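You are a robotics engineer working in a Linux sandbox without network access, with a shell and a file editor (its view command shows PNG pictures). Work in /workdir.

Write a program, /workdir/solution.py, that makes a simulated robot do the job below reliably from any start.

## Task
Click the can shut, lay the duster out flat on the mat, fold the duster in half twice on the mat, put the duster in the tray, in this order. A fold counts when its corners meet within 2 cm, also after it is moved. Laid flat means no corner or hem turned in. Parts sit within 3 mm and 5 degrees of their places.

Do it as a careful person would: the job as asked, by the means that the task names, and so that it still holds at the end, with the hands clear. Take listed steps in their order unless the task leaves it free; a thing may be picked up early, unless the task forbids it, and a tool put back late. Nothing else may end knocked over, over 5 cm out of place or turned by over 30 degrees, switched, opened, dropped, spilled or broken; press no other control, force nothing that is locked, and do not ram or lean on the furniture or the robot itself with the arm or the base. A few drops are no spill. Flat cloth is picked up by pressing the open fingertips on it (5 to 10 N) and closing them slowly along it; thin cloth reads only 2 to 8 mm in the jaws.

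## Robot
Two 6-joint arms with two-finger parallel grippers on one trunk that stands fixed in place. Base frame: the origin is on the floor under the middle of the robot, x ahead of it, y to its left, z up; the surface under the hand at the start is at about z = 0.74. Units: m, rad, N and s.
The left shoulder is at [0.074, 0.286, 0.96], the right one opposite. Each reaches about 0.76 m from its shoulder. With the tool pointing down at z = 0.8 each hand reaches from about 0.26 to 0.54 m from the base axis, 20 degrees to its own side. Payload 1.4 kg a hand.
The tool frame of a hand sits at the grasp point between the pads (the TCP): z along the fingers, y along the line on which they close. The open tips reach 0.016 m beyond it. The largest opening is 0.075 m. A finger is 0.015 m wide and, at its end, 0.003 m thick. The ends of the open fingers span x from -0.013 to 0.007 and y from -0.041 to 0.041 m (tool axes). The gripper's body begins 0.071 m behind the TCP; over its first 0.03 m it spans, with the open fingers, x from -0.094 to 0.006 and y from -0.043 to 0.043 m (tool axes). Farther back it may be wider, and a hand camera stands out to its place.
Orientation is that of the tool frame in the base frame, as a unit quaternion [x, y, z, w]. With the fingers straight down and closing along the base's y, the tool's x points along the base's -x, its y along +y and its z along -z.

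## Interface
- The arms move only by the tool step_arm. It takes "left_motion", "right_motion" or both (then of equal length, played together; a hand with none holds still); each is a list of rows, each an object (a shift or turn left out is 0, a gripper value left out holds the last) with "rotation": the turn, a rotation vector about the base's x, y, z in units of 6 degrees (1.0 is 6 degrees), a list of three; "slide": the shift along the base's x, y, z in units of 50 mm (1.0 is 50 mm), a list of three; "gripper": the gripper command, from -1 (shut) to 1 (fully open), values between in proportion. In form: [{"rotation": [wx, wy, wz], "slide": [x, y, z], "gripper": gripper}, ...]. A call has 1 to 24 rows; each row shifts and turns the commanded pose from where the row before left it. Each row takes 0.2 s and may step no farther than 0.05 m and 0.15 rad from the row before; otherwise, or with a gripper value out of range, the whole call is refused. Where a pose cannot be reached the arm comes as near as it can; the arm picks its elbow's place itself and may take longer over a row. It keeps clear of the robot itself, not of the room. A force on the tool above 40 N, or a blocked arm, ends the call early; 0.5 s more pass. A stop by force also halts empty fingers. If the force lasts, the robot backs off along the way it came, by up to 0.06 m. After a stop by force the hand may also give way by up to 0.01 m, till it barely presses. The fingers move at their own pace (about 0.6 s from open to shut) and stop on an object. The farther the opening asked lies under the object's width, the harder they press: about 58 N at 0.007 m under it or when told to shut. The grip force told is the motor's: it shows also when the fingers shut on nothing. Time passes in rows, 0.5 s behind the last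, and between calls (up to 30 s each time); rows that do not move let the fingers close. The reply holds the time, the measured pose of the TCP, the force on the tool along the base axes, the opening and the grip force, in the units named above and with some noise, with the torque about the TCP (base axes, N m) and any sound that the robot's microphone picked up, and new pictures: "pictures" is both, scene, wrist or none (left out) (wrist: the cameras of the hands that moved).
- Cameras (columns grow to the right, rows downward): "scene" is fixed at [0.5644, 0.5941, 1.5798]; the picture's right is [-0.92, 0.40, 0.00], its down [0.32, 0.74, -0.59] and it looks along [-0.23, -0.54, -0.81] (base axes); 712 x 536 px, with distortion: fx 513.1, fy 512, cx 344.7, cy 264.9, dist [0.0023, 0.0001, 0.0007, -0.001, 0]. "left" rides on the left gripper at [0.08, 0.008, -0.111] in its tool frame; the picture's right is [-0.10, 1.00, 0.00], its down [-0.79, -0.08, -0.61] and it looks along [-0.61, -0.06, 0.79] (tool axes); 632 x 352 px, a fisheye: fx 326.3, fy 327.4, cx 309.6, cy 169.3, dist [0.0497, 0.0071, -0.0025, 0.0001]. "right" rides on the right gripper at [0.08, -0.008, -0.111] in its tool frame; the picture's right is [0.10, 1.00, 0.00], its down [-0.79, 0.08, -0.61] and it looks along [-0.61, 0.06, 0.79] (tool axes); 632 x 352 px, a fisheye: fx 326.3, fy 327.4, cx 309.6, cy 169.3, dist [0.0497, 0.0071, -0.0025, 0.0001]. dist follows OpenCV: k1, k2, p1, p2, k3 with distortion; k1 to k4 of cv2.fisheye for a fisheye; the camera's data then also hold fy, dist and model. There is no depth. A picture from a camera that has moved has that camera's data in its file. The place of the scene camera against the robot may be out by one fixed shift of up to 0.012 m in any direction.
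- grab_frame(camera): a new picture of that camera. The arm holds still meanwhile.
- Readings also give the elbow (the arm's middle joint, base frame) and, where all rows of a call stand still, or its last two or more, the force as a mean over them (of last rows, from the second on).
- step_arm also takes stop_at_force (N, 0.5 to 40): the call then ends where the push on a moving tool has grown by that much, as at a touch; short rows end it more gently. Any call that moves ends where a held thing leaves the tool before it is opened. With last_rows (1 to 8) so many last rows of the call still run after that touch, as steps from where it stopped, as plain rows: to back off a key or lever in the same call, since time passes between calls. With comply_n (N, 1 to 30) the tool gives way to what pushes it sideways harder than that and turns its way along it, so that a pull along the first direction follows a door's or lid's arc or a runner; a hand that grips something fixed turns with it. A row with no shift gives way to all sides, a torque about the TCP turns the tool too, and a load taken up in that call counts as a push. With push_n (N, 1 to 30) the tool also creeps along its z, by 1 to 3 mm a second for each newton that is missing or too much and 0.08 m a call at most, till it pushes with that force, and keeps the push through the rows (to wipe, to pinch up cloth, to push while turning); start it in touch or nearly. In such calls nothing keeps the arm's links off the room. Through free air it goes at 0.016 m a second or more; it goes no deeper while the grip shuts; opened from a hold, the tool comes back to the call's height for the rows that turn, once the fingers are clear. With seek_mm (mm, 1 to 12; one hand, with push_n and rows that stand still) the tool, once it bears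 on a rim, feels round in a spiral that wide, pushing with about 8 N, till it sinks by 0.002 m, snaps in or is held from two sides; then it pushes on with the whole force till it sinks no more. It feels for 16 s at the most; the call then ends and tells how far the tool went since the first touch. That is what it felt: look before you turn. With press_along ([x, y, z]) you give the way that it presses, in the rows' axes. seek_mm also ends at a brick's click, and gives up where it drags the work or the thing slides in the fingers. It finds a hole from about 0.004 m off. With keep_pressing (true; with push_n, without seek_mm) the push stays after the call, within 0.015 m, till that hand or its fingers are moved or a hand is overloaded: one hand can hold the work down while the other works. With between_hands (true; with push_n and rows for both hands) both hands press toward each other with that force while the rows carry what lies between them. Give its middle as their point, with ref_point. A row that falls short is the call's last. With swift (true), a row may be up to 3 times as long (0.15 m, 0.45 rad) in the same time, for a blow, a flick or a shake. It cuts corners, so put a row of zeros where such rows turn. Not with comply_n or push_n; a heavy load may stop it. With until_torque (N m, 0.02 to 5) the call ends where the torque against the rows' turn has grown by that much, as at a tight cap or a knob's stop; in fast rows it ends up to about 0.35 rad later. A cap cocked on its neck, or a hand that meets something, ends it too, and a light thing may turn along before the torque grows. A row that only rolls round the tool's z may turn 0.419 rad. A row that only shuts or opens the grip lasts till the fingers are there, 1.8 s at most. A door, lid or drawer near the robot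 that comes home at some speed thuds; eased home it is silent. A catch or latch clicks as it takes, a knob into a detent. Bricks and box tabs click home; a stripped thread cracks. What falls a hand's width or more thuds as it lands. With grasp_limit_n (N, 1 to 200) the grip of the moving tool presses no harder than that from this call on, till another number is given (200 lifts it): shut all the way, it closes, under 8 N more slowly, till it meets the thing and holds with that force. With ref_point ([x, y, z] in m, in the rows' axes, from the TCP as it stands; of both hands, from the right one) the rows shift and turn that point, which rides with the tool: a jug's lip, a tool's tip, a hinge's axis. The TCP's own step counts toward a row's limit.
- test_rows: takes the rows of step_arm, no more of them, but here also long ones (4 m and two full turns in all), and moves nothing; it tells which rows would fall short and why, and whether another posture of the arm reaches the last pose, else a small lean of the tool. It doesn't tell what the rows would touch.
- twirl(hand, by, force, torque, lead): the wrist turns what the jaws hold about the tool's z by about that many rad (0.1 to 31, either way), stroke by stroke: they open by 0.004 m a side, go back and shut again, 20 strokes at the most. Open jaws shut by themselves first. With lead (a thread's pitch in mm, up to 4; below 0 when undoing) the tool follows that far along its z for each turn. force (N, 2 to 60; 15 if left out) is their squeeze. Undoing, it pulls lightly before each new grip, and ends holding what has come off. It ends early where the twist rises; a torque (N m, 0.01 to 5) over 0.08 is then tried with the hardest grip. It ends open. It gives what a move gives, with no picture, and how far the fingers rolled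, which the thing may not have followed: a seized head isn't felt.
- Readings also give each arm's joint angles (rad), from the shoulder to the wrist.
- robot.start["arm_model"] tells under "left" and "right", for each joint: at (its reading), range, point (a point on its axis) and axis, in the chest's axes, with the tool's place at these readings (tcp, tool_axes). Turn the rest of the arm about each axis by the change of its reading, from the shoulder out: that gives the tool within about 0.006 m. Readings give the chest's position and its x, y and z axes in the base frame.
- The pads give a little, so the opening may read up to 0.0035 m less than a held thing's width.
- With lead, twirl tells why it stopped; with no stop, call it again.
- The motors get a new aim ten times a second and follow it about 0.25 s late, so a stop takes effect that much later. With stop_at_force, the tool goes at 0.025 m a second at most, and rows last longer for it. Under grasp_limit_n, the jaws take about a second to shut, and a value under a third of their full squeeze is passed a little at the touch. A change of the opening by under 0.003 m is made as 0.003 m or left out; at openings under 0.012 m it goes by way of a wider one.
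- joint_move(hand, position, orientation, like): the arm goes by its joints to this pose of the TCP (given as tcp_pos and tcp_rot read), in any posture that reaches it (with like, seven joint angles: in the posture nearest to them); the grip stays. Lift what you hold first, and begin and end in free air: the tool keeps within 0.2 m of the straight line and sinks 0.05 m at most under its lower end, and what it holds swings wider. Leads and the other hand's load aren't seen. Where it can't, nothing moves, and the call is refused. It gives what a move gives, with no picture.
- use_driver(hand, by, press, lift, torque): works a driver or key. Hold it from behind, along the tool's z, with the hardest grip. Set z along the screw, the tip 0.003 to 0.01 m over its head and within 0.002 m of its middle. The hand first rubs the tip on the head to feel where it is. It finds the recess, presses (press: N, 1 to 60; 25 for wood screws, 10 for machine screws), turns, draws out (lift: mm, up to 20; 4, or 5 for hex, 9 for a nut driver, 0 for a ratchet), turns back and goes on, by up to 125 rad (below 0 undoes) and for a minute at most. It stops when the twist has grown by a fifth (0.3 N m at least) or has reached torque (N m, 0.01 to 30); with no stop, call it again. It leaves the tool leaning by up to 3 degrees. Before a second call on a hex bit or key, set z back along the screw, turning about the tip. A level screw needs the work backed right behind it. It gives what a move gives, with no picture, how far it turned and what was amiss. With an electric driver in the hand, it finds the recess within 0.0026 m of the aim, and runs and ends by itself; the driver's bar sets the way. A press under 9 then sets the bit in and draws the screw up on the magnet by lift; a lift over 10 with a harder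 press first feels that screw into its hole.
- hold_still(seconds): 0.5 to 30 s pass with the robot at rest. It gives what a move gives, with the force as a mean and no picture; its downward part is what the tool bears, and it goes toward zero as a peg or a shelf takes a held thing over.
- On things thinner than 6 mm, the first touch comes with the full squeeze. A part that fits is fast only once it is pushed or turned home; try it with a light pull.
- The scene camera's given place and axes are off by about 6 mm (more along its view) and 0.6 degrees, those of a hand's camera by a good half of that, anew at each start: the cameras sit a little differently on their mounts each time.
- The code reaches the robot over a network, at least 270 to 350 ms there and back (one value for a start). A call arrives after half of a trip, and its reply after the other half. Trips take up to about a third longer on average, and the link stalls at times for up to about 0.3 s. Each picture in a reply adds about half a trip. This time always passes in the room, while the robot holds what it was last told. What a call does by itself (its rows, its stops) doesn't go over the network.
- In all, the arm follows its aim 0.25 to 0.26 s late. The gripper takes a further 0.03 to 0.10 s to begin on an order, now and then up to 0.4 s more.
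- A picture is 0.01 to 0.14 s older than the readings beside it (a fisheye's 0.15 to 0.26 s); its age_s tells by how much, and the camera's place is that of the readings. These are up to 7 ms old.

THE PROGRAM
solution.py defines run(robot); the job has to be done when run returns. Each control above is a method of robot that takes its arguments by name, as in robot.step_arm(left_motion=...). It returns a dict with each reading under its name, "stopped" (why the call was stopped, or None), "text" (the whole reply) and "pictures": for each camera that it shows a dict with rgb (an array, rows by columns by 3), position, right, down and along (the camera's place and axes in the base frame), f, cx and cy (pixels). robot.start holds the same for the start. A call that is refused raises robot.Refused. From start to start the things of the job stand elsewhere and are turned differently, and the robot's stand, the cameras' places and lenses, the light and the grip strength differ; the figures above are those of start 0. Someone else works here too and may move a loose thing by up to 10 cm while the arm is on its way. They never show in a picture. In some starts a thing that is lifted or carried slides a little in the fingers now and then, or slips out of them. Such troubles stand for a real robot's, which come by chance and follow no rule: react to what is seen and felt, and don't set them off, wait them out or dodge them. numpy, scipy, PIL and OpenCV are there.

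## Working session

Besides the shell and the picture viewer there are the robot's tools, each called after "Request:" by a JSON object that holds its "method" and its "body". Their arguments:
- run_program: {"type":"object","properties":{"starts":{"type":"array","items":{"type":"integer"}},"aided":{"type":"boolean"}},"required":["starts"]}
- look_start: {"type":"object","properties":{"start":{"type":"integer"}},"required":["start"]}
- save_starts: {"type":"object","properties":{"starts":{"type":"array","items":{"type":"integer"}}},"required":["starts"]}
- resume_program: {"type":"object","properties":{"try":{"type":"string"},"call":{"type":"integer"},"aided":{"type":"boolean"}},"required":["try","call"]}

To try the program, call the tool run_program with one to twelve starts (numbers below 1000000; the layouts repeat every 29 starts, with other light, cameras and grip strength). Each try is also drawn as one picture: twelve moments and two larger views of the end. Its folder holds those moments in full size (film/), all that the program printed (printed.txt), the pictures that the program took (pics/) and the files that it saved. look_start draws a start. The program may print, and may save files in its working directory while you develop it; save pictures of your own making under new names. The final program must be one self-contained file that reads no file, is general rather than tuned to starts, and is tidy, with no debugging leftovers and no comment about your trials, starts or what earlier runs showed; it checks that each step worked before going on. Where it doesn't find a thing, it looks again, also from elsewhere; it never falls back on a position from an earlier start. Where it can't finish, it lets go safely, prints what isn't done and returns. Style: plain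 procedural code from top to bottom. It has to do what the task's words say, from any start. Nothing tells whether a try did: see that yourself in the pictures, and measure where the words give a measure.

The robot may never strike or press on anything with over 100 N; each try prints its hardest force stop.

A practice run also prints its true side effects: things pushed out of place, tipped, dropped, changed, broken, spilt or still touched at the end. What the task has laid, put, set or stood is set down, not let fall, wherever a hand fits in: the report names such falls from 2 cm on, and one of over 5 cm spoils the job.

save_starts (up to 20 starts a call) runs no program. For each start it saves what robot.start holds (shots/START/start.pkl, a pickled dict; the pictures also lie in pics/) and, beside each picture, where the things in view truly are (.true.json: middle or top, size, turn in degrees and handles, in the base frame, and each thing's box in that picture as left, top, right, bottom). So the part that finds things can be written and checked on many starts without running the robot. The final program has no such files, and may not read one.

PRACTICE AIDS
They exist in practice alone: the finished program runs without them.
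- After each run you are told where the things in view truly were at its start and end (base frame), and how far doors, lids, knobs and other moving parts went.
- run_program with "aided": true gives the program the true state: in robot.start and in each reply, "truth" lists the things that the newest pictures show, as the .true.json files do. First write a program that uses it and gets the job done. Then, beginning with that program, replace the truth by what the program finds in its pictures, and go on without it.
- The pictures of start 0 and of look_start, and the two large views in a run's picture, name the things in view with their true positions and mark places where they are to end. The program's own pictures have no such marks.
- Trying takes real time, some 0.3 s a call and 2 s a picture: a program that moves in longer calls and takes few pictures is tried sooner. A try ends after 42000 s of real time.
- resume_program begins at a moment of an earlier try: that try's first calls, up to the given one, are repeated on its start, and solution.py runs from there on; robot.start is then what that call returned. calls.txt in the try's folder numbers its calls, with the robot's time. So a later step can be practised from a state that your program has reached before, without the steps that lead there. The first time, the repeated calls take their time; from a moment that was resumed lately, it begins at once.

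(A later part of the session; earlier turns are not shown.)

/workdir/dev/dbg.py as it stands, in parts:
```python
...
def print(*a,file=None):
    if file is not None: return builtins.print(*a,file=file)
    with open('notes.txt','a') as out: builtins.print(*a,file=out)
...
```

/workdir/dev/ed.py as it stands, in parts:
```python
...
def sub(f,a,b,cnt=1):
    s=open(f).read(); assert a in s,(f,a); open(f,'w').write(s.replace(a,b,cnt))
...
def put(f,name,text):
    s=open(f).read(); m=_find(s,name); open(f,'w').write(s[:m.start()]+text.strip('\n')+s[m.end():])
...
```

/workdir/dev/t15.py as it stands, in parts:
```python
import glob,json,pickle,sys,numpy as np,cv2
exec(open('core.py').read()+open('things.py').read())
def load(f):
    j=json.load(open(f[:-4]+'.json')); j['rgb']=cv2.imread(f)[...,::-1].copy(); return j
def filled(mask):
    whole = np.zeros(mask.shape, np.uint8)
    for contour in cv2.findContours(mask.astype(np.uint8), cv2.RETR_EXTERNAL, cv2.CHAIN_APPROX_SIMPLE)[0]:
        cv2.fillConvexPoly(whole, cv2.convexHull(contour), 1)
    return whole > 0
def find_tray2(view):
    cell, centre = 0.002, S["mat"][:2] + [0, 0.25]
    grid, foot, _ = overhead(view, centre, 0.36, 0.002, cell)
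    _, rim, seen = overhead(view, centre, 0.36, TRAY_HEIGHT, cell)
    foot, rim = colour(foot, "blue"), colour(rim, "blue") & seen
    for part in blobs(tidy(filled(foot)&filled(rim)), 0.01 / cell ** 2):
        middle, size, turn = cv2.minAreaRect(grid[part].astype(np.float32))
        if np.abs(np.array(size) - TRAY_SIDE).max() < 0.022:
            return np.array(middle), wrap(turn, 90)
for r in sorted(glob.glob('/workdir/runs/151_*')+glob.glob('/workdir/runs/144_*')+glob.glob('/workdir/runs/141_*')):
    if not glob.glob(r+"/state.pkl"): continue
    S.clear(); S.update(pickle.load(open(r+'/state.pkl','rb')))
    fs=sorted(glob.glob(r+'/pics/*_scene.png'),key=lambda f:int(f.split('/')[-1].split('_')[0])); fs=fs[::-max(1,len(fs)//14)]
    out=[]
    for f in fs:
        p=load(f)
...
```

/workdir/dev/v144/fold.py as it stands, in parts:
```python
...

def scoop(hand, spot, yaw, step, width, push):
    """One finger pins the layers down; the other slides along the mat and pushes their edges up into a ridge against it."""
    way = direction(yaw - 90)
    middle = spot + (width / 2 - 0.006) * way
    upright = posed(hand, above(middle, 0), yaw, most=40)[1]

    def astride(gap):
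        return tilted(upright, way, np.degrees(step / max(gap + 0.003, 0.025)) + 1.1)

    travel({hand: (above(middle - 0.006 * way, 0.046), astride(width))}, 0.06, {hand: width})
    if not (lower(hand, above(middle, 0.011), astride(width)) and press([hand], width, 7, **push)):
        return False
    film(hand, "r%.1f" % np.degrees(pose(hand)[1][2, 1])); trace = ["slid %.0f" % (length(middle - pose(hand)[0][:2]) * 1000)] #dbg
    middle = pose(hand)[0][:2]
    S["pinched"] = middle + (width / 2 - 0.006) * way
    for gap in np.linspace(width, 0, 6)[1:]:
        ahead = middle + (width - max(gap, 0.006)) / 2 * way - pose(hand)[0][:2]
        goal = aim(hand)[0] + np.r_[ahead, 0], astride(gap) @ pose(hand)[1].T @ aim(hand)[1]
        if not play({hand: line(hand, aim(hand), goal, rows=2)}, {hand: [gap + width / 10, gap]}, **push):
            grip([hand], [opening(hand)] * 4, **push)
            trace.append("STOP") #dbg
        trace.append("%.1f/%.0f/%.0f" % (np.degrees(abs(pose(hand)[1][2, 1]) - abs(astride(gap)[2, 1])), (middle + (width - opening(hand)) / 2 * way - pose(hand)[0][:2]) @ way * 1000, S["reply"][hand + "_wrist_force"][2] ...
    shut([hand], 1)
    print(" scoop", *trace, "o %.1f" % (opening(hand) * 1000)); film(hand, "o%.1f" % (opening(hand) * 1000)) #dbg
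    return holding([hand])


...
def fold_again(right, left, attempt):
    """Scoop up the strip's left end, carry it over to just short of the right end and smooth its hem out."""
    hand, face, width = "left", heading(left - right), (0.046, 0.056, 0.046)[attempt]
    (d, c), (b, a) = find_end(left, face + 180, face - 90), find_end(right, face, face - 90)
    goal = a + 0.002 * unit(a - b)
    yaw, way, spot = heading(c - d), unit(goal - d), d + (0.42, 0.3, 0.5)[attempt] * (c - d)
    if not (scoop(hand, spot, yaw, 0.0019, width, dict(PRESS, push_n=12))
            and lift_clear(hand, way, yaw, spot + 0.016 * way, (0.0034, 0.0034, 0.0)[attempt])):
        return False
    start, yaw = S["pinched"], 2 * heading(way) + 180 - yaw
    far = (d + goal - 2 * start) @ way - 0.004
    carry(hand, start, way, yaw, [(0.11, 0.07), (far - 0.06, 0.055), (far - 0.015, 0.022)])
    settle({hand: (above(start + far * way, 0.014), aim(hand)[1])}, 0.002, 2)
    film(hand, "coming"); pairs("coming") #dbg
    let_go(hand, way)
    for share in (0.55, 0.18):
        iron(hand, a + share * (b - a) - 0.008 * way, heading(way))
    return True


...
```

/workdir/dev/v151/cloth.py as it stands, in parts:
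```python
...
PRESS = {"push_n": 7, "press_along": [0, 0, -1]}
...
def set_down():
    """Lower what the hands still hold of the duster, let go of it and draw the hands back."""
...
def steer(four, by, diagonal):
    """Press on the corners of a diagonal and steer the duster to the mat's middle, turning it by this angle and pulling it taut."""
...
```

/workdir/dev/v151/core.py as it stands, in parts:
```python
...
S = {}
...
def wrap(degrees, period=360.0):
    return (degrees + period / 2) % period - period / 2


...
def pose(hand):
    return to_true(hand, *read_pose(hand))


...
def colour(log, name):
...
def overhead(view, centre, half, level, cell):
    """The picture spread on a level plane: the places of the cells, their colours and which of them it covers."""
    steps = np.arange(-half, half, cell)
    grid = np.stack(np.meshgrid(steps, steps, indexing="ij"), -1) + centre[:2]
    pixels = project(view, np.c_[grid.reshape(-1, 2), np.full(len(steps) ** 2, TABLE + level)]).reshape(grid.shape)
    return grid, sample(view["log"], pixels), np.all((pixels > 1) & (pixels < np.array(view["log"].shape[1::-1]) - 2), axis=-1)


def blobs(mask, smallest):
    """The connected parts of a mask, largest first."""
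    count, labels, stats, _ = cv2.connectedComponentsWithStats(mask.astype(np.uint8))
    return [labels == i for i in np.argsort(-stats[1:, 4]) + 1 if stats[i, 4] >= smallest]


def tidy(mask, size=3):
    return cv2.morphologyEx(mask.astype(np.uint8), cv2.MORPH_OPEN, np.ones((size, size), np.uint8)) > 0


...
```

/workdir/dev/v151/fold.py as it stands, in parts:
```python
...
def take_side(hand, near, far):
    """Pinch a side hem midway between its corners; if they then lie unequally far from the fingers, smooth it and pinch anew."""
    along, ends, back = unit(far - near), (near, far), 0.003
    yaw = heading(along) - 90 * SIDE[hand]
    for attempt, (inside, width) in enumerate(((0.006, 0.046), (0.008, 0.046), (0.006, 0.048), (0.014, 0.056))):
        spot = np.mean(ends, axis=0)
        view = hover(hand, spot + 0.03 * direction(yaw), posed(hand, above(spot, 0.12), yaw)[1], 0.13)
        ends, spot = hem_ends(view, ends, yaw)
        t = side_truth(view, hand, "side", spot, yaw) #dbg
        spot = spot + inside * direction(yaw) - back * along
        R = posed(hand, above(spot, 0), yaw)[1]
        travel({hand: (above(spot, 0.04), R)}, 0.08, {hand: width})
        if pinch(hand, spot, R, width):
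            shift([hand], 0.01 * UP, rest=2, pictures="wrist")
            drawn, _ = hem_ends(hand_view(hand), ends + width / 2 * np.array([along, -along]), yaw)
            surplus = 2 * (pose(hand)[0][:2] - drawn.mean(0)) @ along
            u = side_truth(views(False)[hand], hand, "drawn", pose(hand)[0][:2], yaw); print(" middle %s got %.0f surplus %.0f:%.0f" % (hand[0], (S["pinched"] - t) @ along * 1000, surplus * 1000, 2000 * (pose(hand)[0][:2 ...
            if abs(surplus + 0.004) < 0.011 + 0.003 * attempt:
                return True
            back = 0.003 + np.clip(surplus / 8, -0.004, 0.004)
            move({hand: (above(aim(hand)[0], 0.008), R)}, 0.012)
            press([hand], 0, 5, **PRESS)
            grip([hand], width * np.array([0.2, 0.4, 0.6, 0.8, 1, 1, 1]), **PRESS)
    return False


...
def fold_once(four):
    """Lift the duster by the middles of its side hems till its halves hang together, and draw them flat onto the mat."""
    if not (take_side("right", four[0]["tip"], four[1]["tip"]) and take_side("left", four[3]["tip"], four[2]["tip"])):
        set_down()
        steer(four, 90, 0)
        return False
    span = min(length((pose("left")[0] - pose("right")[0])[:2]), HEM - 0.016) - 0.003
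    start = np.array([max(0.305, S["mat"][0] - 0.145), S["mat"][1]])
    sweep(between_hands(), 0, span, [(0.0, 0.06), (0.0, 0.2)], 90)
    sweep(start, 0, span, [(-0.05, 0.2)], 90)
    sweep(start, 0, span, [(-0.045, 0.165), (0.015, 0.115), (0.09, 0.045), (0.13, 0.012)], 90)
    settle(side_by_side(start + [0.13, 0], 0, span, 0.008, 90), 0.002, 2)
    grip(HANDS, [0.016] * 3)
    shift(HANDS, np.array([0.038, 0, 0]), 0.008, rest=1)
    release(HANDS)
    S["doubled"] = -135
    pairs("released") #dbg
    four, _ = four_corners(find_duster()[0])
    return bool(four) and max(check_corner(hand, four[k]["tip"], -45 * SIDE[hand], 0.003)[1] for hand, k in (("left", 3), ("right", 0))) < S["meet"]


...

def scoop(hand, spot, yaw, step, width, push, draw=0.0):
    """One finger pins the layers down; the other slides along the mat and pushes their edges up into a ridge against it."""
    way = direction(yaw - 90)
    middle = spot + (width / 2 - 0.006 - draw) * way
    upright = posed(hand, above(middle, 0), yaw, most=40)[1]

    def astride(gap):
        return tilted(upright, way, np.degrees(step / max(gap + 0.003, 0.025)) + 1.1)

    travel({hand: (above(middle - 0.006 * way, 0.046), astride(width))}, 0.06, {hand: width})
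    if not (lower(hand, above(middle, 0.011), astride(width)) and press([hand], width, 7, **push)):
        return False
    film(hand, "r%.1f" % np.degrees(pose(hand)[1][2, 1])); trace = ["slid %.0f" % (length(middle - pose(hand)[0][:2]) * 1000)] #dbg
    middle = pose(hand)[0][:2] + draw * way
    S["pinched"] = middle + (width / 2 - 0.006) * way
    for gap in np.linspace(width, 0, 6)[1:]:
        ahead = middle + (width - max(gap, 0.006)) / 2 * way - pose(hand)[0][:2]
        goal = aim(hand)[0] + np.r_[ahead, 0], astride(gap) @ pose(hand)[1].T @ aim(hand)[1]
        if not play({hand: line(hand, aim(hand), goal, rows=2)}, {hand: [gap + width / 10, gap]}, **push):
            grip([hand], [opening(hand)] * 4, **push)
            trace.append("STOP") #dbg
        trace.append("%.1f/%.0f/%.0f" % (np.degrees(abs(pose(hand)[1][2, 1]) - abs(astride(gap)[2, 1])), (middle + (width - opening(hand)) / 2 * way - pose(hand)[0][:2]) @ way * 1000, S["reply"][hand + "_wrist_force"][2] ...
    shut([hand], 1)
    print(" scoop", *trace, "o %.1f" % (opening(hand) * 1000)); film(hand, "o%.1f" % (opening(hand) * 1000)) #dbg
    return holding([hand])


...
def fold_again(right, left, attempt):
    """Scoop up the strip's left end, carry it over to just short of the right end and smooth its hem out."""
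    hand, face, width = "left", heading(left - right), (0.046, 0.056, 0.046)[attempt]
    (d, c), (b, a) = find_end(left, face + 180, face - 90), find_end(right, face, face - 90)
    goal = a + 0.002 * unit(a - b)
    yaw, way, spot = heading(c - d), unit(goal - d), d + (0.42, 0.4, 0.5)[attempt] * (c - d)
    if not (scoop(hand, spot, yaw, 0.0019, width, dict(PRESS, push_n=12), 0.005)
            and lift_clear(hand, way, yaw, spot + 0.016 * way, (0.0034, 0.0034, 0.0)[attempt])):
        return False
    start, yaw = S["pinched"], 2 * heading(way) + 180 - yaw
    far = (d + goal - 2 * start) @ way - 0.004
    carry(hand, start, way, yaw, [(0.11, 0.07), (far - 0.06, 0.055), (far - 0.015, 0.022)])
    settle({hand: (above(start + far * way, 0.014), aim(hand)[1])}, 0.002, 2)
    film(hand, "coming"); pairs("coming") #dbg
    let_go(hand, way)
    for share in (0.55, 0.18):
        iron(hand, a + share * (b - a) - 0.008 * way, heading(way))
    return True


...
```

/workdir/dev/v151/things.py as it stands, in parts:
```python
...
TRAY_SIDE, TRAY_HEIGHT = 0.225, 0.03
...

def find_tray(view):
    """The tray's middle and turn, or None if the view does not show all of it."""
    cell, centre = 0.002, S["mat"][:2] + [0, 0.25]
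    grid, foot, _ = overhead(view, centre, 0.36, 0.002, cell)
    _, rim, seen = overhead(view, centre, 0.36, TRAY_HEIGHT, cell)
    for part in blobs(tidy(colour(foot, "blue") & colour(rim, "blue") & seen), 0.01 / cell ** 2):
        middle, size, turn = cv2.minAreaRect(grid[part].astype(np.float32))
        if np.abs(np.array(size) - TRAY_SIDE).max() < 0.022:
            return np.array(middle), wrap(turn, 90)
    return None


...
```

```bash
cd /workdir/dev; python3 - <<'P'
exec(open('ed.py').read())
put('things.py','find_tray','''
def filled(mask):
    """A mask with the holes and bays of its parts filled in."""
    whole = np.zeros(mask.shape, np.uint8)
    for contour in cv2.findContours(mask.astype(np.uint8), cv2.RETR_EXTERNAL, cv2.CHAIN_APPROX_SIMPLE)[0]:
        cv2.fillConvexPoly(whole, cv2.convexHull(contour), 1)
    return whole > 0


def find_tray(view):
    """The tray's middle and turn, or None if the view does not show all of it."""
    cell, centre = 0.002, S["mat"][:2] + [0, 0.25]
    grid, foot, _ = overhead(view, centre, 0.36, 0.002, cell)
    _, rim, seen = overhead(view, centre, 0.36, TRAY_HEIGHT, cell)
    for part in blobs(tidy(filled(colour(foot, "blue")) & filled(colour(rim, "blue") & seen)), 0.01 / cell ** 2):
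        middle, size, turn = cv2.minAreaRect(grid[part].astype(np.float32))
        if np.abs(np.array(size) - TRAY_SIDE).max() < 0.022:
            return np.array(middle), wrap(turn, 90)
    return None
''')
# revert draw and tug
sub('fold.py','def scoop(hand, spot, yaw, step, width, push, draw=0.0):','def scoop(hand, spot, yaw, step, width, push):')
sub('fold.py','(width / 2 - 0.006 - draw)','(width / 2 - 0.006)')
sub('fold.py','pose(hand)[0][:2] + draw * way','pose(hand)[0][:2]')
sub('fold.py','dict(PRESS, push_n=12), 0.005)','dict(PRESS, push_n=12))')
P
diff v144/fold.py fold.py; diff v144/see.py see.py; python3 fl.py 151 | cut -c1-1500
```

```text
44c44
<     """Look closely at a folded corner; gives its tip and how far apart its layers end."""
---
>     """Look closely at a folded corner; gives its tip, how far apart its layers end and where the top one does."""
47c47
<     keep_view(view, hand, sys._getframe(1).f_code.co_name, *layer_gap(view, corner, inward, level), inward, level) #dbg
---
>     keep_view(view, hand, sys._getframe(1).f_code.co_name, *layer_gap(view, corner, inward, level)[:2], inward, level) #dbg
50a51,57
> def tug(hand, spot, by, yaw):
>     """Slide only the top layer along under a light fingertip."""
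>     if stand({hand: posed(hand, above(spot, 0.007), yaw)}, 0) and press([hand], 0, 7, **dict(PRESS, push_n=3)):
>         shift([hand], np.r_[by, 0], 0.004, rest=1, **dict(PRESS, push_n=3))
>     move({hand: (above(pose(hand)[0], 0.06), aim(hand)[1])}, 0.02)
> 
> 
52c59
<     """Whether the duster's own four corners meet on the mat; one that is rolled back gets two strokes and a second look."""
---
>     """Whether the duster's own four corners meet on the mat; a top one that falls short is tugged, one that is rolled back stroked."""
54,60c61,73
<     corner, gap = check_corner("right", four[0]["tip"], inward, 0.007)
<     if gap > S["meet"]:
<         park(["right"])
<         for back in (0.05, 0.012):
<             iron("left", corner + back * direction(inward), inward + 180)
<         park(["left"])
<         gap = check_corner("right", corner, inward, 0.007)[1]
---
>     corner, gap, top = check_corner("right", four[0]["tip"], inward, 0.007)
>     for attempt in range(3):
>         if gap < S["meet"] - 0.002 * (attempt == 0):
>             break
>         if attempt != 1 and 0.006 < length(corner - top) < 0.035:
>             print(" tug", (corner - top) * 1000) #dbg
>             tug("right", top + 0.022 * direction(inward), corner - top, inward)
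>         elif attempt < 2:
>             park(["right"])
>             for back in (0.05, 0.012):
>                 iron("left", corner + back * direction(inward), inward + 180)
>             park(["left"])
>         corner, gap, top = check_corner("right", corner, inward, 0.007)
66a80,81
>         set_down()
>         steer(four, 90, 0)
161c176
<     yaw, way, spot = heading(c - d), unit(goal - d), d + (0.42, 0.3, 0.5)[attempt] * (c - d)
---
>     yaw, way, spot = heading(c - d), unit(goal - d), d + (0.42, 0.4, 0.5)[attempt] * (c - d)
117c117
<     """At a folded corner: the tip that all layers' hems frame, and how far apart the layers' own tips lie. Edges show as fine shadows."""
---
>     """At a folded corner: the tip that all hems frame, how far apart the layers' tips lie, and the top one's. Edges show as fine shadows."""
122c122
<         return near, lost
---
>         return near, lost, near
139,140c139,140
<     if not top or flap > 200:
<         return tip, lost
---
>     if not top:
>         return tip, lost, tip
146c146
<     return tip, max(length(a - b) for a in tips for b in tips + [tip])
---
>     return tip, lost if flap > 200 else max(length(a - b) for a in tips for b in tips + [tip]), tips[0]
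--- 152 can78 #1@115 .26 c h8 x w #4@276 .92/.90 s #5@303 .92/.90 s #6@329 .95/.93 s #7@358 .93/.91 s #8@384 .96/.93 FLAT #31@686 .27 h16 h14 rg c h7 w #36@929 .96/.93 s #37@959 .97/.94 #38@959 .97/.94 FLAT
--- 153 can106 #1@156 .24 c h6 w #4@310 .97/.93 s #5@342 .99/.96 #6@342 .99/.96 FLAT #29@677 .27 h5 x w #32@852 .98/.93 s #33@883 .93/.89 e2 #34@909 .92/.89 s #35@938 .96/.92 s #36@971 .97/.91 N #37@1070 .00/.95 #38@1070 .00/.95 FLAT #68@1553 .25 h13 rg c h15 h13 rg c h12 h11 rg h12 w NO
--- 154 can80 #1@106 .24 c h12 h11 rg c h13 h8 rg c h11 h11 rg c h0 h0 rg c #10@470 .20 #11@486 .20 c h14 rg c h8 h8 rg x h23 h20 rg c h15 h15 rg c #19@939 .26 c h12 w #22@1076 .45 h22 rg c h13 h11 rg c h14 w #28@1356 .85/.82 s #29@1380 .90/.88 e0e1 #30@1425 .90/.87 s #31@1448 .88/.86 LO #33@1563 .87/.85 e1 #34@1585 .86/.84 s #35@1612 .92/.89 e1 #36@1634 .91/.88 NO #37@1705 .77 N NO
--- 155 can58 #1@104 .25 h24 h23 rg c h6 w #6@344 .97/.94 s #7@367 .98/.95 #8@367 .98/.95 FLAT #38@715 .27 h12 rg c h20 h20 rg c h6 h6 rg h12 w #46@1146 .84/.82 s #47@1169 .90/.86 e0 #48@1195 .89/.85 LO #50@1304 .97/.95 e2 #51@1324 .96/.93 s #52@1349 .88/.84 N #53@1437 .96/.93 s #54@1462 .97/.93 s #55@1484 .98/.95 #56@1484 .98/.95 FLAT #76@1722 .26 h5 w NO
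--- 156 can72 #1@99 .22 c h19 h18 rg c h7 rg h6 w #7@416 .90/.90 s #8@440 .90/.90 e2 #9@462 .90/.89 s #10@486 .90/.91 e2 #11@505 .90/.90 NO #12@586 .89/.88 s #13@613 .87/.87 s #14@636 .87/.87 e2 #15@657 .87/.87 N #16@747 .96/.94 e1 #17@769 .94/.93 s #18@795 .98/.97 #19@795 .98/.97 FLAT
--- 157 can82 #1@111 .25 c h8 w #4@250 .93/.91 s #5@275 .97/.95 #6@275 .97/.95 FLAT #24@496 .45 h7 w #27@631 .95/.92 s #28@654 .95/.93 s #29@679 .98/.94 #30@679 .98/.94 FLAT
--- 158 can82 #1@127 .24 h17 h17 rg c h11 h11 rg c h9 w h9 rg h9 w #11@564 .92/.89 s #12@589 .97/.93 s #13@613 .93/.89 s #14@638 .94/.90 s #15@661 .95/.91 N #16@747 .95/.91 s #17@772 .99/.94 e0 #18@799 .97/.92 s #19@822 .97/.93 s #20@846 .98/.93 N #21@929 .93/.88 s #22@952 .95/.92 s #23@976 .97/.93 s #24@999 .99/.95 #25@999 .99/.95 FLAT #50@1252 .26 h16 rg h20 h20 rg c h8 w #56@1572 .97/.94 s #57@1597 .00/.96 #58@1597 .00/.96 FLAT
--- 159 can69 #1@97 .22 h28 h24 rg h9 h7 rg h8 w #8@421 .37 h13 rg c h18 h16 rg c h11 h9 rg c h8 w #16@757 .92/.90 s #17@781 .94/.92 e3 #18@800 .92/.90 s #19@824 .93/.90 s #20@849 .95/.93 FLAT #49@1154 .27 h17 rg c h6 w #53@1361 .95/.92 s #54@1386 .96/.93 s #55@1410 .96/.93 #56@1410 .96/.93 FLAT #81@1652 .26 h23 rg c h8 h5 rg h10 x w NO
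--- 160 can82 #1@144 .25 c h9 x w #4@309 .57 L #6@445 .96/.95 #7@445 .96/.95 FLAT
--- 161 can98 #1@158 .29 c h9 w #4@320 .95/.92 s #5@347 .96/.93 e3 #6@370 .95/.92 s #7@398 .00/.96 #8@398 .00/.96 FLAT #27@641 .33 h11 h11 rg c h9 w #32@872 .95/.91 s #33@901 .99/.95 #34@901 .99/.95 FLAT #59@1183 .26 h15 rg h10 w #63@1448 .89/.85 s #64@1476 .91/.88 e3 #65@1500 .90/.87 s #66@1526 .91/.88 L #68@1656 .95/.92 s #69@1682 .98/.94 #70@1682 .98/.94 FLAT
--- 162 can79 #1@106 .24 c h9 x w #4@273 .95/.90 s #5@298 .98/.94 #6@298 .98/.94 FLAT
--- 163 can91 #1@140 .22 h29 h27 rg c h14 w #6@375 .87/.85 s #7@398 .84/.83 e0 #8@424 .83/.81 N #9@500 .76 L #11@621 .89/.86 s #12@645 .89/.85 e2 #13@666 .88/.85 RO #15@742 .72 h0 h8 rg c h15 h14 rg c h9 w #22@1079 .91/.88 s #23@1104 .91/.88 e0e2 #24@1148 .89/.85 NO #25@1240 .85/.82 e2e3 #26@1278 .94/.92 s #27@1304 .93/.90 e3 #28@1323 .92/.89 N #29@1412 .93/.91 s #30@1438 .91/.88 e3 #31@1458 .90/.87 s #32@1481 .91/.87 RO #34@1558 .81/.78 L #36@1669 .88/.86 s #37@1693 .94/.91 e3 #38@1711 .95/.92 s #39@1736 .97/.93 e3 #40@1756 .95/.92 N NO
```

```bash
cd /workdir/dev; python3 - <<'P'
exec(open('ed.py').read())
import shutil
shutil.copy('v144/see.py','see.py')
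s=open('v144/fold.py').read(); open('fold.py','w').write(s)
sub('fold.py','(0.42, 0.3, 0.5)','(0.42, 0.4, 0.5)')
sub('fold.py','''four[3]["tip"], four[2]["tip"])):
        return False''','''four[3]["tip"], four[2]["tip"])):
        set_down()
        steer(four, 90, 0)
        return False''')
P
diff v144/fold.py fold.py; python3 gs.py 139; cat tw.py; python3 tw.py 151 tray
```

```text
66a67,68
>         set_down()
>         steer(four, 90, 0)
161c163
<     yaw, way, spot = heading(c - d), unit(goal - d), d + (0.42, 0.3, 0.5)[attempt] * (c - d)
---
>     yaw, way, spot = heading(c - d), unit(goal - d), d + (0.42, 0.4, 0.5)[attempt] * (c - d)
twicer
 g0-8: 8/9 7/12 10/14 12/19 7/21 30/34
 g9-11: 9/12 8/15 8/16 6/16 6/16 7/17 20/26
 g12-13: 9/10 10/11 9/14 11/15 13/15 10/18 13/19 26/26
 g14-15: 11/12 12/13 8/14 12/17 19/20 13/20 26/26 17/26
 g16-18: 12/12 13/13 16/17 17/17 16/18 13/19 13/20 14/20 13/23 18/27 34/34
 g19-22: 13/13 12/16 16/16 17/17 14/20 21/24 32/33
 g23-39: 20/24 25/26 25/26 27/28 29/30 23/33 25/34 31/39 35/41
 g40-99: 15/19 17/20 23/24 23/24 22/25 32/33 33/34
trayl
 g0-8: 8/12 11/13
 g9-11: 8/11 10/11 10/13 10/15 8/15 7/18 8/21
 g12-13: 12/18 9/19
 g14-15: 11/17
 g16-18: 14/14 15/15 16/20 19/21 17/21
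 g19-22: 16/17 20/24 20/30
 g23-39: 12/19 30/30 26/32
 g40-99: 31/36
import sys,glob,pickle,cv2,numpy as np
# tw.py RUN tag [starts]: close views of folded corners
exec(open('/workdir/solution.py').read().split('import time, pickle')[0])
ims=[]
for r in ['/workdir/runs/%s_start%s'%(sys.argv[1],s) for s in sys.argv[3:]] or sorted(glob.glob('/workdir/runs/%s_*'%sys.argv[1])):
    for f in sorted(glob.glob(r+'/p*_%s.pkl'%sys.argv[2]))[:1]:
        v,st,c,tip,inward=pickle.load(open(f,'rb')); S.update(st); im=v['rgb'][...,::-1].copy()
        for (u,w),col in zip(project(v,c),((0,0,0),(255,0,0),(255,0,255),(0,0,255))): cv2.circle(im,(int(u),int(w)),2,col,-1)
        im=cv2.resize(im[::-1,::-1][152:,170:494].copy(),(420,260)); cv2.putText(im,r.split('start')[1],(5,20),0,0.7,(255,255,255),2); ims.append(im)
ims+=[0*ims[0]]*(-len(ims)%3); cv2.imwrite('/workdir/tmp/a.png',np.vstack([np.hstack(ims[i:i+3]) for i in range(0,len(ims),3)]))
```

View /workdir/tmp/a.png

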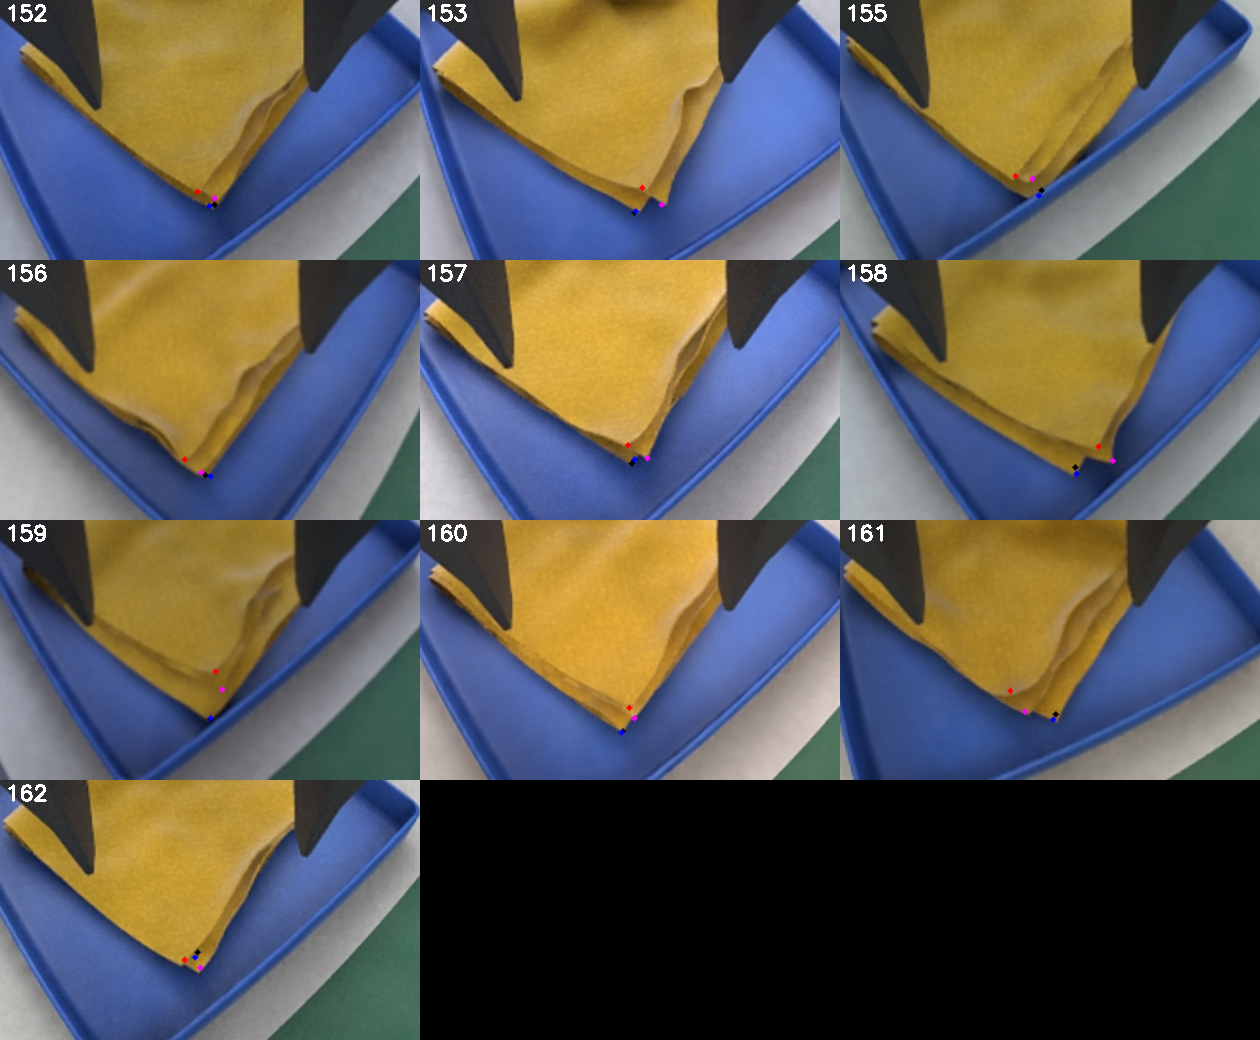

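```bash
cd /workdir/dev; python3 - <<'P'
import glob,re,cv2,numpy as np
ims=[]
for run in ('141','144','151'):
  for r in sorted(glob.glob('/workdir/runs/%s_*'%run)):
    try: L=open(r+'/notes.txt').read().split('\n')
    except: continue
    for i,l in enumerate(L):
        if l.startswith('== flat True'):
            print(r[14:],L[i-2][5:],'|',L[i-1].replace('truly ',''))
            n=int(L[i-1].split()[0][1:]); im=cv2.imread(glob.glob(r+'/s%03d_*'%n)[0])[35:280,55:300].copy(); cv2.putText(im,r.split('start')[1]+'#%d'%n,(70,120),0,0.5,(0,0,0),1); ims.append(im)
ims+=[0*ims[0]]*(-len(ims)%7); cv2.imwrite('/workdir/tmp/a.png',np.vstack([np.hstack(ims[i:i+7]) for i in range(0,len(ims),7)]))
P
```

```text
141_start133  0.941 [0.287 0.284 0.291 0.282] [0.399 0.405] [(96, 3), (90, 2), (90, 3), (89, 1)] -0.021 | #6 t=322 0.96 [29, 29, 29, 29, 41, 41] z [0 1 0 0]
141_start134  0.952 [0.272 0.295 0.294 0.292] [0.404 0.4  ] [(91, 4), (90, 2), (88, 3), (97, 3)] -0.018 | #5 t=267 0.97 [27, 29, 30, 29, 40, 41] z [2 0 0 0]
141_start135  0.942 [0.288 0.292 0.282 0.286] [0.401 0.397] [(92, 3), (90, 3), (92, 2), (97, 6)] -0.027 | #6 t=277 0.99 [29, 29, 29, 29, 41, 41] z [2 0 0 0]
141_start137  0.963 [0.283 0.286 0.294 0.288] [0.402 0.405] [(96, 3), (91, 2), (94, 5), (95, 3)] -0.016 | #9 t=463 0.99 [29, 29, 29, 29, 41, 41] z [1 1 1 0]
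141_start139  0.954 [0.286 0.285 0.307 0.291] [0.405 0.409] [(92, 4), (80, 3), (90, 3), (94, 3)] -0.011 | #8 t=404 0.99 [29, 29, 29, 30, 41, 41] z [1 0 1 0]
141_start140  0.936 [0.279 0.294 0.288 0.292] [0.4   0.409] [(92, 3), (89, 2), (88, 6), (96, 2)] -0.011 | #10 t=514 0.96 [29, 29, 29, 30, 41, 41] z [0 0 1 0]
141_start144  0.931 [0.286 0.283 0.294 0.294] [0.403 0.408] [(84, 1), (91, 3), (89, 3), (85, 1)] -0.007 | #8 t=466 0.94 [28, 29, 29, 29, 41, 41] z [0 0 0 0]
144_start136  0.939 [0.292 0.284 0.275 0.288] [0.398 0.391] [(92, 2), (109, 2), (88, 7), (88, 5)] -0.015 | #14 t=757 0.98 [28, 27, 29, 29, 41, 39] z [1 2 0 0]
144_start138  0.941 [0.288 0.291 0.296 0.287] [0.405 0.404] [(88, 1), (85, 3), (65, 7), (97, 3)] -0.020 | #8 t=439 0.99 [29, 29, 29, 29, 41, 41] z [1 0 1 1]
144_start141  0.963 [0.294 0.292 0.295 0.282] [0.406 0.406] [(85, 2), (94, 2), (83, 5), (96, 2)] -0.017 | #6 t=292 0.99 [30, 29, 29, 28, 42, 41] z [0 1 0 0]
144_start142  0.957 [0.281 0.29  0.292 0.29 ] [0.406 0.406] [(96, 1), (95, 1), (91, 3), (91, 1)] -0.013 | #10 t=628 1.00 [30, 29, 29, 29, 42, 41] z [0 1 0 0]
144_start143  0.947 [0.288 0.292 0.286 0.291] [0.4   0.406] [(84, 6), (91, 2), (93, 1), (93, 3)] -0.029 | #8 t=346 0.98 [29, 30, 29, 29, 42, 41] z [1 0 0 0]
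144_start143  0.948 [0.3   0.279 0.293 0.292] [0.414 0.401] [(70, 1), (90, 3), (91, 3), (92, 3)] -0.021 | #34 t=772 0.98 [30, 29, 29, 28, 41, 41] z [0 1 1 0]
144_start145  0.950 [0.279 0.287 0.292 0.289] [0.4   0.405] [(96, 3), (92, 1), (90, 2), (97, 1)] -0.027 | #9 t=473 0.98 [29, 30, 29, 28, 41, 41] z [1 0 1 0]
144_start146  0.948 [0.293 0.296 0.299 0.282] [0.41  0.404] [(80, 2), (92, 5), (85, 5), (90, 1)] -0.013 | #5 t=266 0.98 [29, 30, 29, 29, 41, 41] z [0 1 0 0]
144_start147  0.947 [0.295 0.293 0.283 0.287] [0.408 0.405] [(77, 0), (87, 3), (95, 3), (95, 1)] -0.017 | #6 t=269 0.98 [28, 28, 29, 29, 42, 39] z [1 2 0 0]
144_start148  0.968 [0.288 0.295 0.295 0.282] [0.408 0.406] [(89, 4), (92, 2), (92, 2), (98, 1)] -0.020 | #6 t=313 0.99 [29, 29, 30, 29, 41, 41] z [1 0 0 0]
144_start148  0.946 [0.282 0.273 0.294 0.288] [0.4   0.398] [(94, 2), (95, 2), (92, 3), (98, 0)] -0.009 | #16 t=449 0.96 [29, 27, 30, 29, 41, 40] z [1 0 0 0]
144_start149  0.961 [0.289 0.287 0.293 0.288] [0.407 0.406] [(96, 0), (90, 1), (89, 3), (93, 1)] -0.010 | #6 t=280 1.00 [29, 29, 30, 30, 41, 42] z [0 0 0 0]
151_start152  0.939 [0.293 0.295 0.294 0.278] [0.407 0.407] [(84, 3), (88, 3), (89, 1), (38, 0)] -0.012 | #8 t=384 0.96 [29, 30, 30, 28, 41, 40] z [0 1 0 0]
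151_start152  0.949 [0.293 0.281 0.285 0.288] [0.403 0.404] [(84, 3), (96, 1), (92, 1), (94, 1)] 0.004 | #38 t=959 0.97 [29, 28, 29, 29, 42, 40] z [0 1 0 0]
151_start153  0.964 [0.292 0.289 0.289 0.283] [0.397 0.412] [(104, 2), (92, 2), (92, 3), (51, 0)] -0.023 | #6 t=342 0.99 [29, 30, 29, 29, 42, 41] z [1 1 0 0]
151_start153  0.953 [0.284 0.289 0.293 0.285] [0.4   0.407] [(95, 2), (90, 3), (92, 4), (94, 1)] -0.021 | #38 t=1070 1.00 [30, 29, 29, 30, 42, 41] z [0 0 1 0]
151_start155  0.955 [0.289 0.29  0.296 0.281] [0.401 0.401] [(94, 1), (94, 6), (77, 5), (93, 3)] -0.018 | #8 t=367 0.98 [29, 29, 29, 29, 41, 41] z [0 0 0 0]
151_start155  0.955 [0.284 0.292 0.285 0.287] [0.405 0.403] [(92, 3), (100, 1), (92, 2), (91, 5)] -0.024 | #56 t=1484 0.98 [29, 29, 28, 29, 41, 40] z [1 0 0 2]
151_start156  0.971 [0.292 0.288 0.291 0.293] [0.414 0.4  ] [(94, 2), (104, 1), (86, 1), (70, 6)] -0.005 | #19 t=795 0.98 [29, 29, 28, 29, 41, 40] z [1 1 1 0]
151_start157  0.955 [0.287 0.287 0.293 0.292] [0.405 0.412] [(93, 2), (89, 2), (91, 2), (83, 1)] -0.019 | #6 t=275 0.97 [29, 29, 29, 29, 41, 41] z [1 1 0 0]
151_start157  0.943 [0.283 0.295 0.28  0.294] [0.407 0.404] [(97, 2), (88, 3), (87, 2), (91, 1)] -0.021 | #30 t=679 0.98 [29, 29, 28, 30, 41, 41] z [1 1 0 0]
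151_start158  0.951 [0.297 0.282 0.294 0.285] [0.404 0.406] [(86, 2), (89, 4), (84, 7), (87, 2)] -0.023 | #25 t=999 0.99 [30, 29, 29, 28, 42, 40] z [0 1 1 0]
151_start158  0.964 [0.29  0.287 0.287 0.295] [0.405 0.403] [(92, 3), (93, 5), (93, 2), (91, 4)] -0.022 | #58 t=1597 1.00 [29, 29, 29, 29, 41, 41] z [0 0 0 0]
151_start159  0.934 [0.29  0.281 0.282 0.289] [0.401 0.397] [(89, 1), (97, 1), (91, 4), (86, 6)] -0.011 | #20 t=849 0.95 [29, 28, 28, 28, 40, 40] z [1 1 1 0]
151_start159  0.938 [0.285 0.291 0.291 0.285] [0.409 0.393] [(80, 5), (94, 4), (92, 2), (93, 2)] -0.017 | #56 t=1410 0.96 [29, 29, 29, 29, 41, 40] z [0 0 0 0]
151_start160  0.950 [0.273 0.281 0.298 0.293] [0.404 0.396] [(91, 3), (97, 4), (90, 2), (99, 0)] -0.016 | #7 t=445 0.96 [30, 28, 27, 30, 41, 40] z [0 0 0 0]
151_start161  0.964 [0.292 0.291 0.297 0.287] [0.412 0.395] [(89, 4), (88, 5), (90, 3), (93, 7)] -0.014 | #8 t=398 1.00 [29, 29, 30, 29, 40, 42] z [2 0 0 0]
151_start161  0.954 [0.286 0.286 0.287 0.292] [0.396 0.403] [(94, 5), (92, 3), (88, 7), (94, 1)] -0.015 | #34 t=901 0.99 [29, 29, 29, 29, 41, 41] z [1 0 0 0]
151_start161  0.946 [0.278 0.287 0.293 0.287] [0.399 0.402] [(97, 3), (98, 3), (89, 3), (96, 2)] -0.012 | #70 t=1682 0.98 [29, 30, 29, 29, 41, 41] z [0 0 0 0]
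151_start162  0.942 [0.285 0.283 0.293 0.288] [0.401 0.407] [(98, 1), (87, 2), (90, 3), (89, 1)] -0.013 | #6 t=298 0.98 [29, 29, 29, 29, 41, 41] z [0 1 0 0]
```

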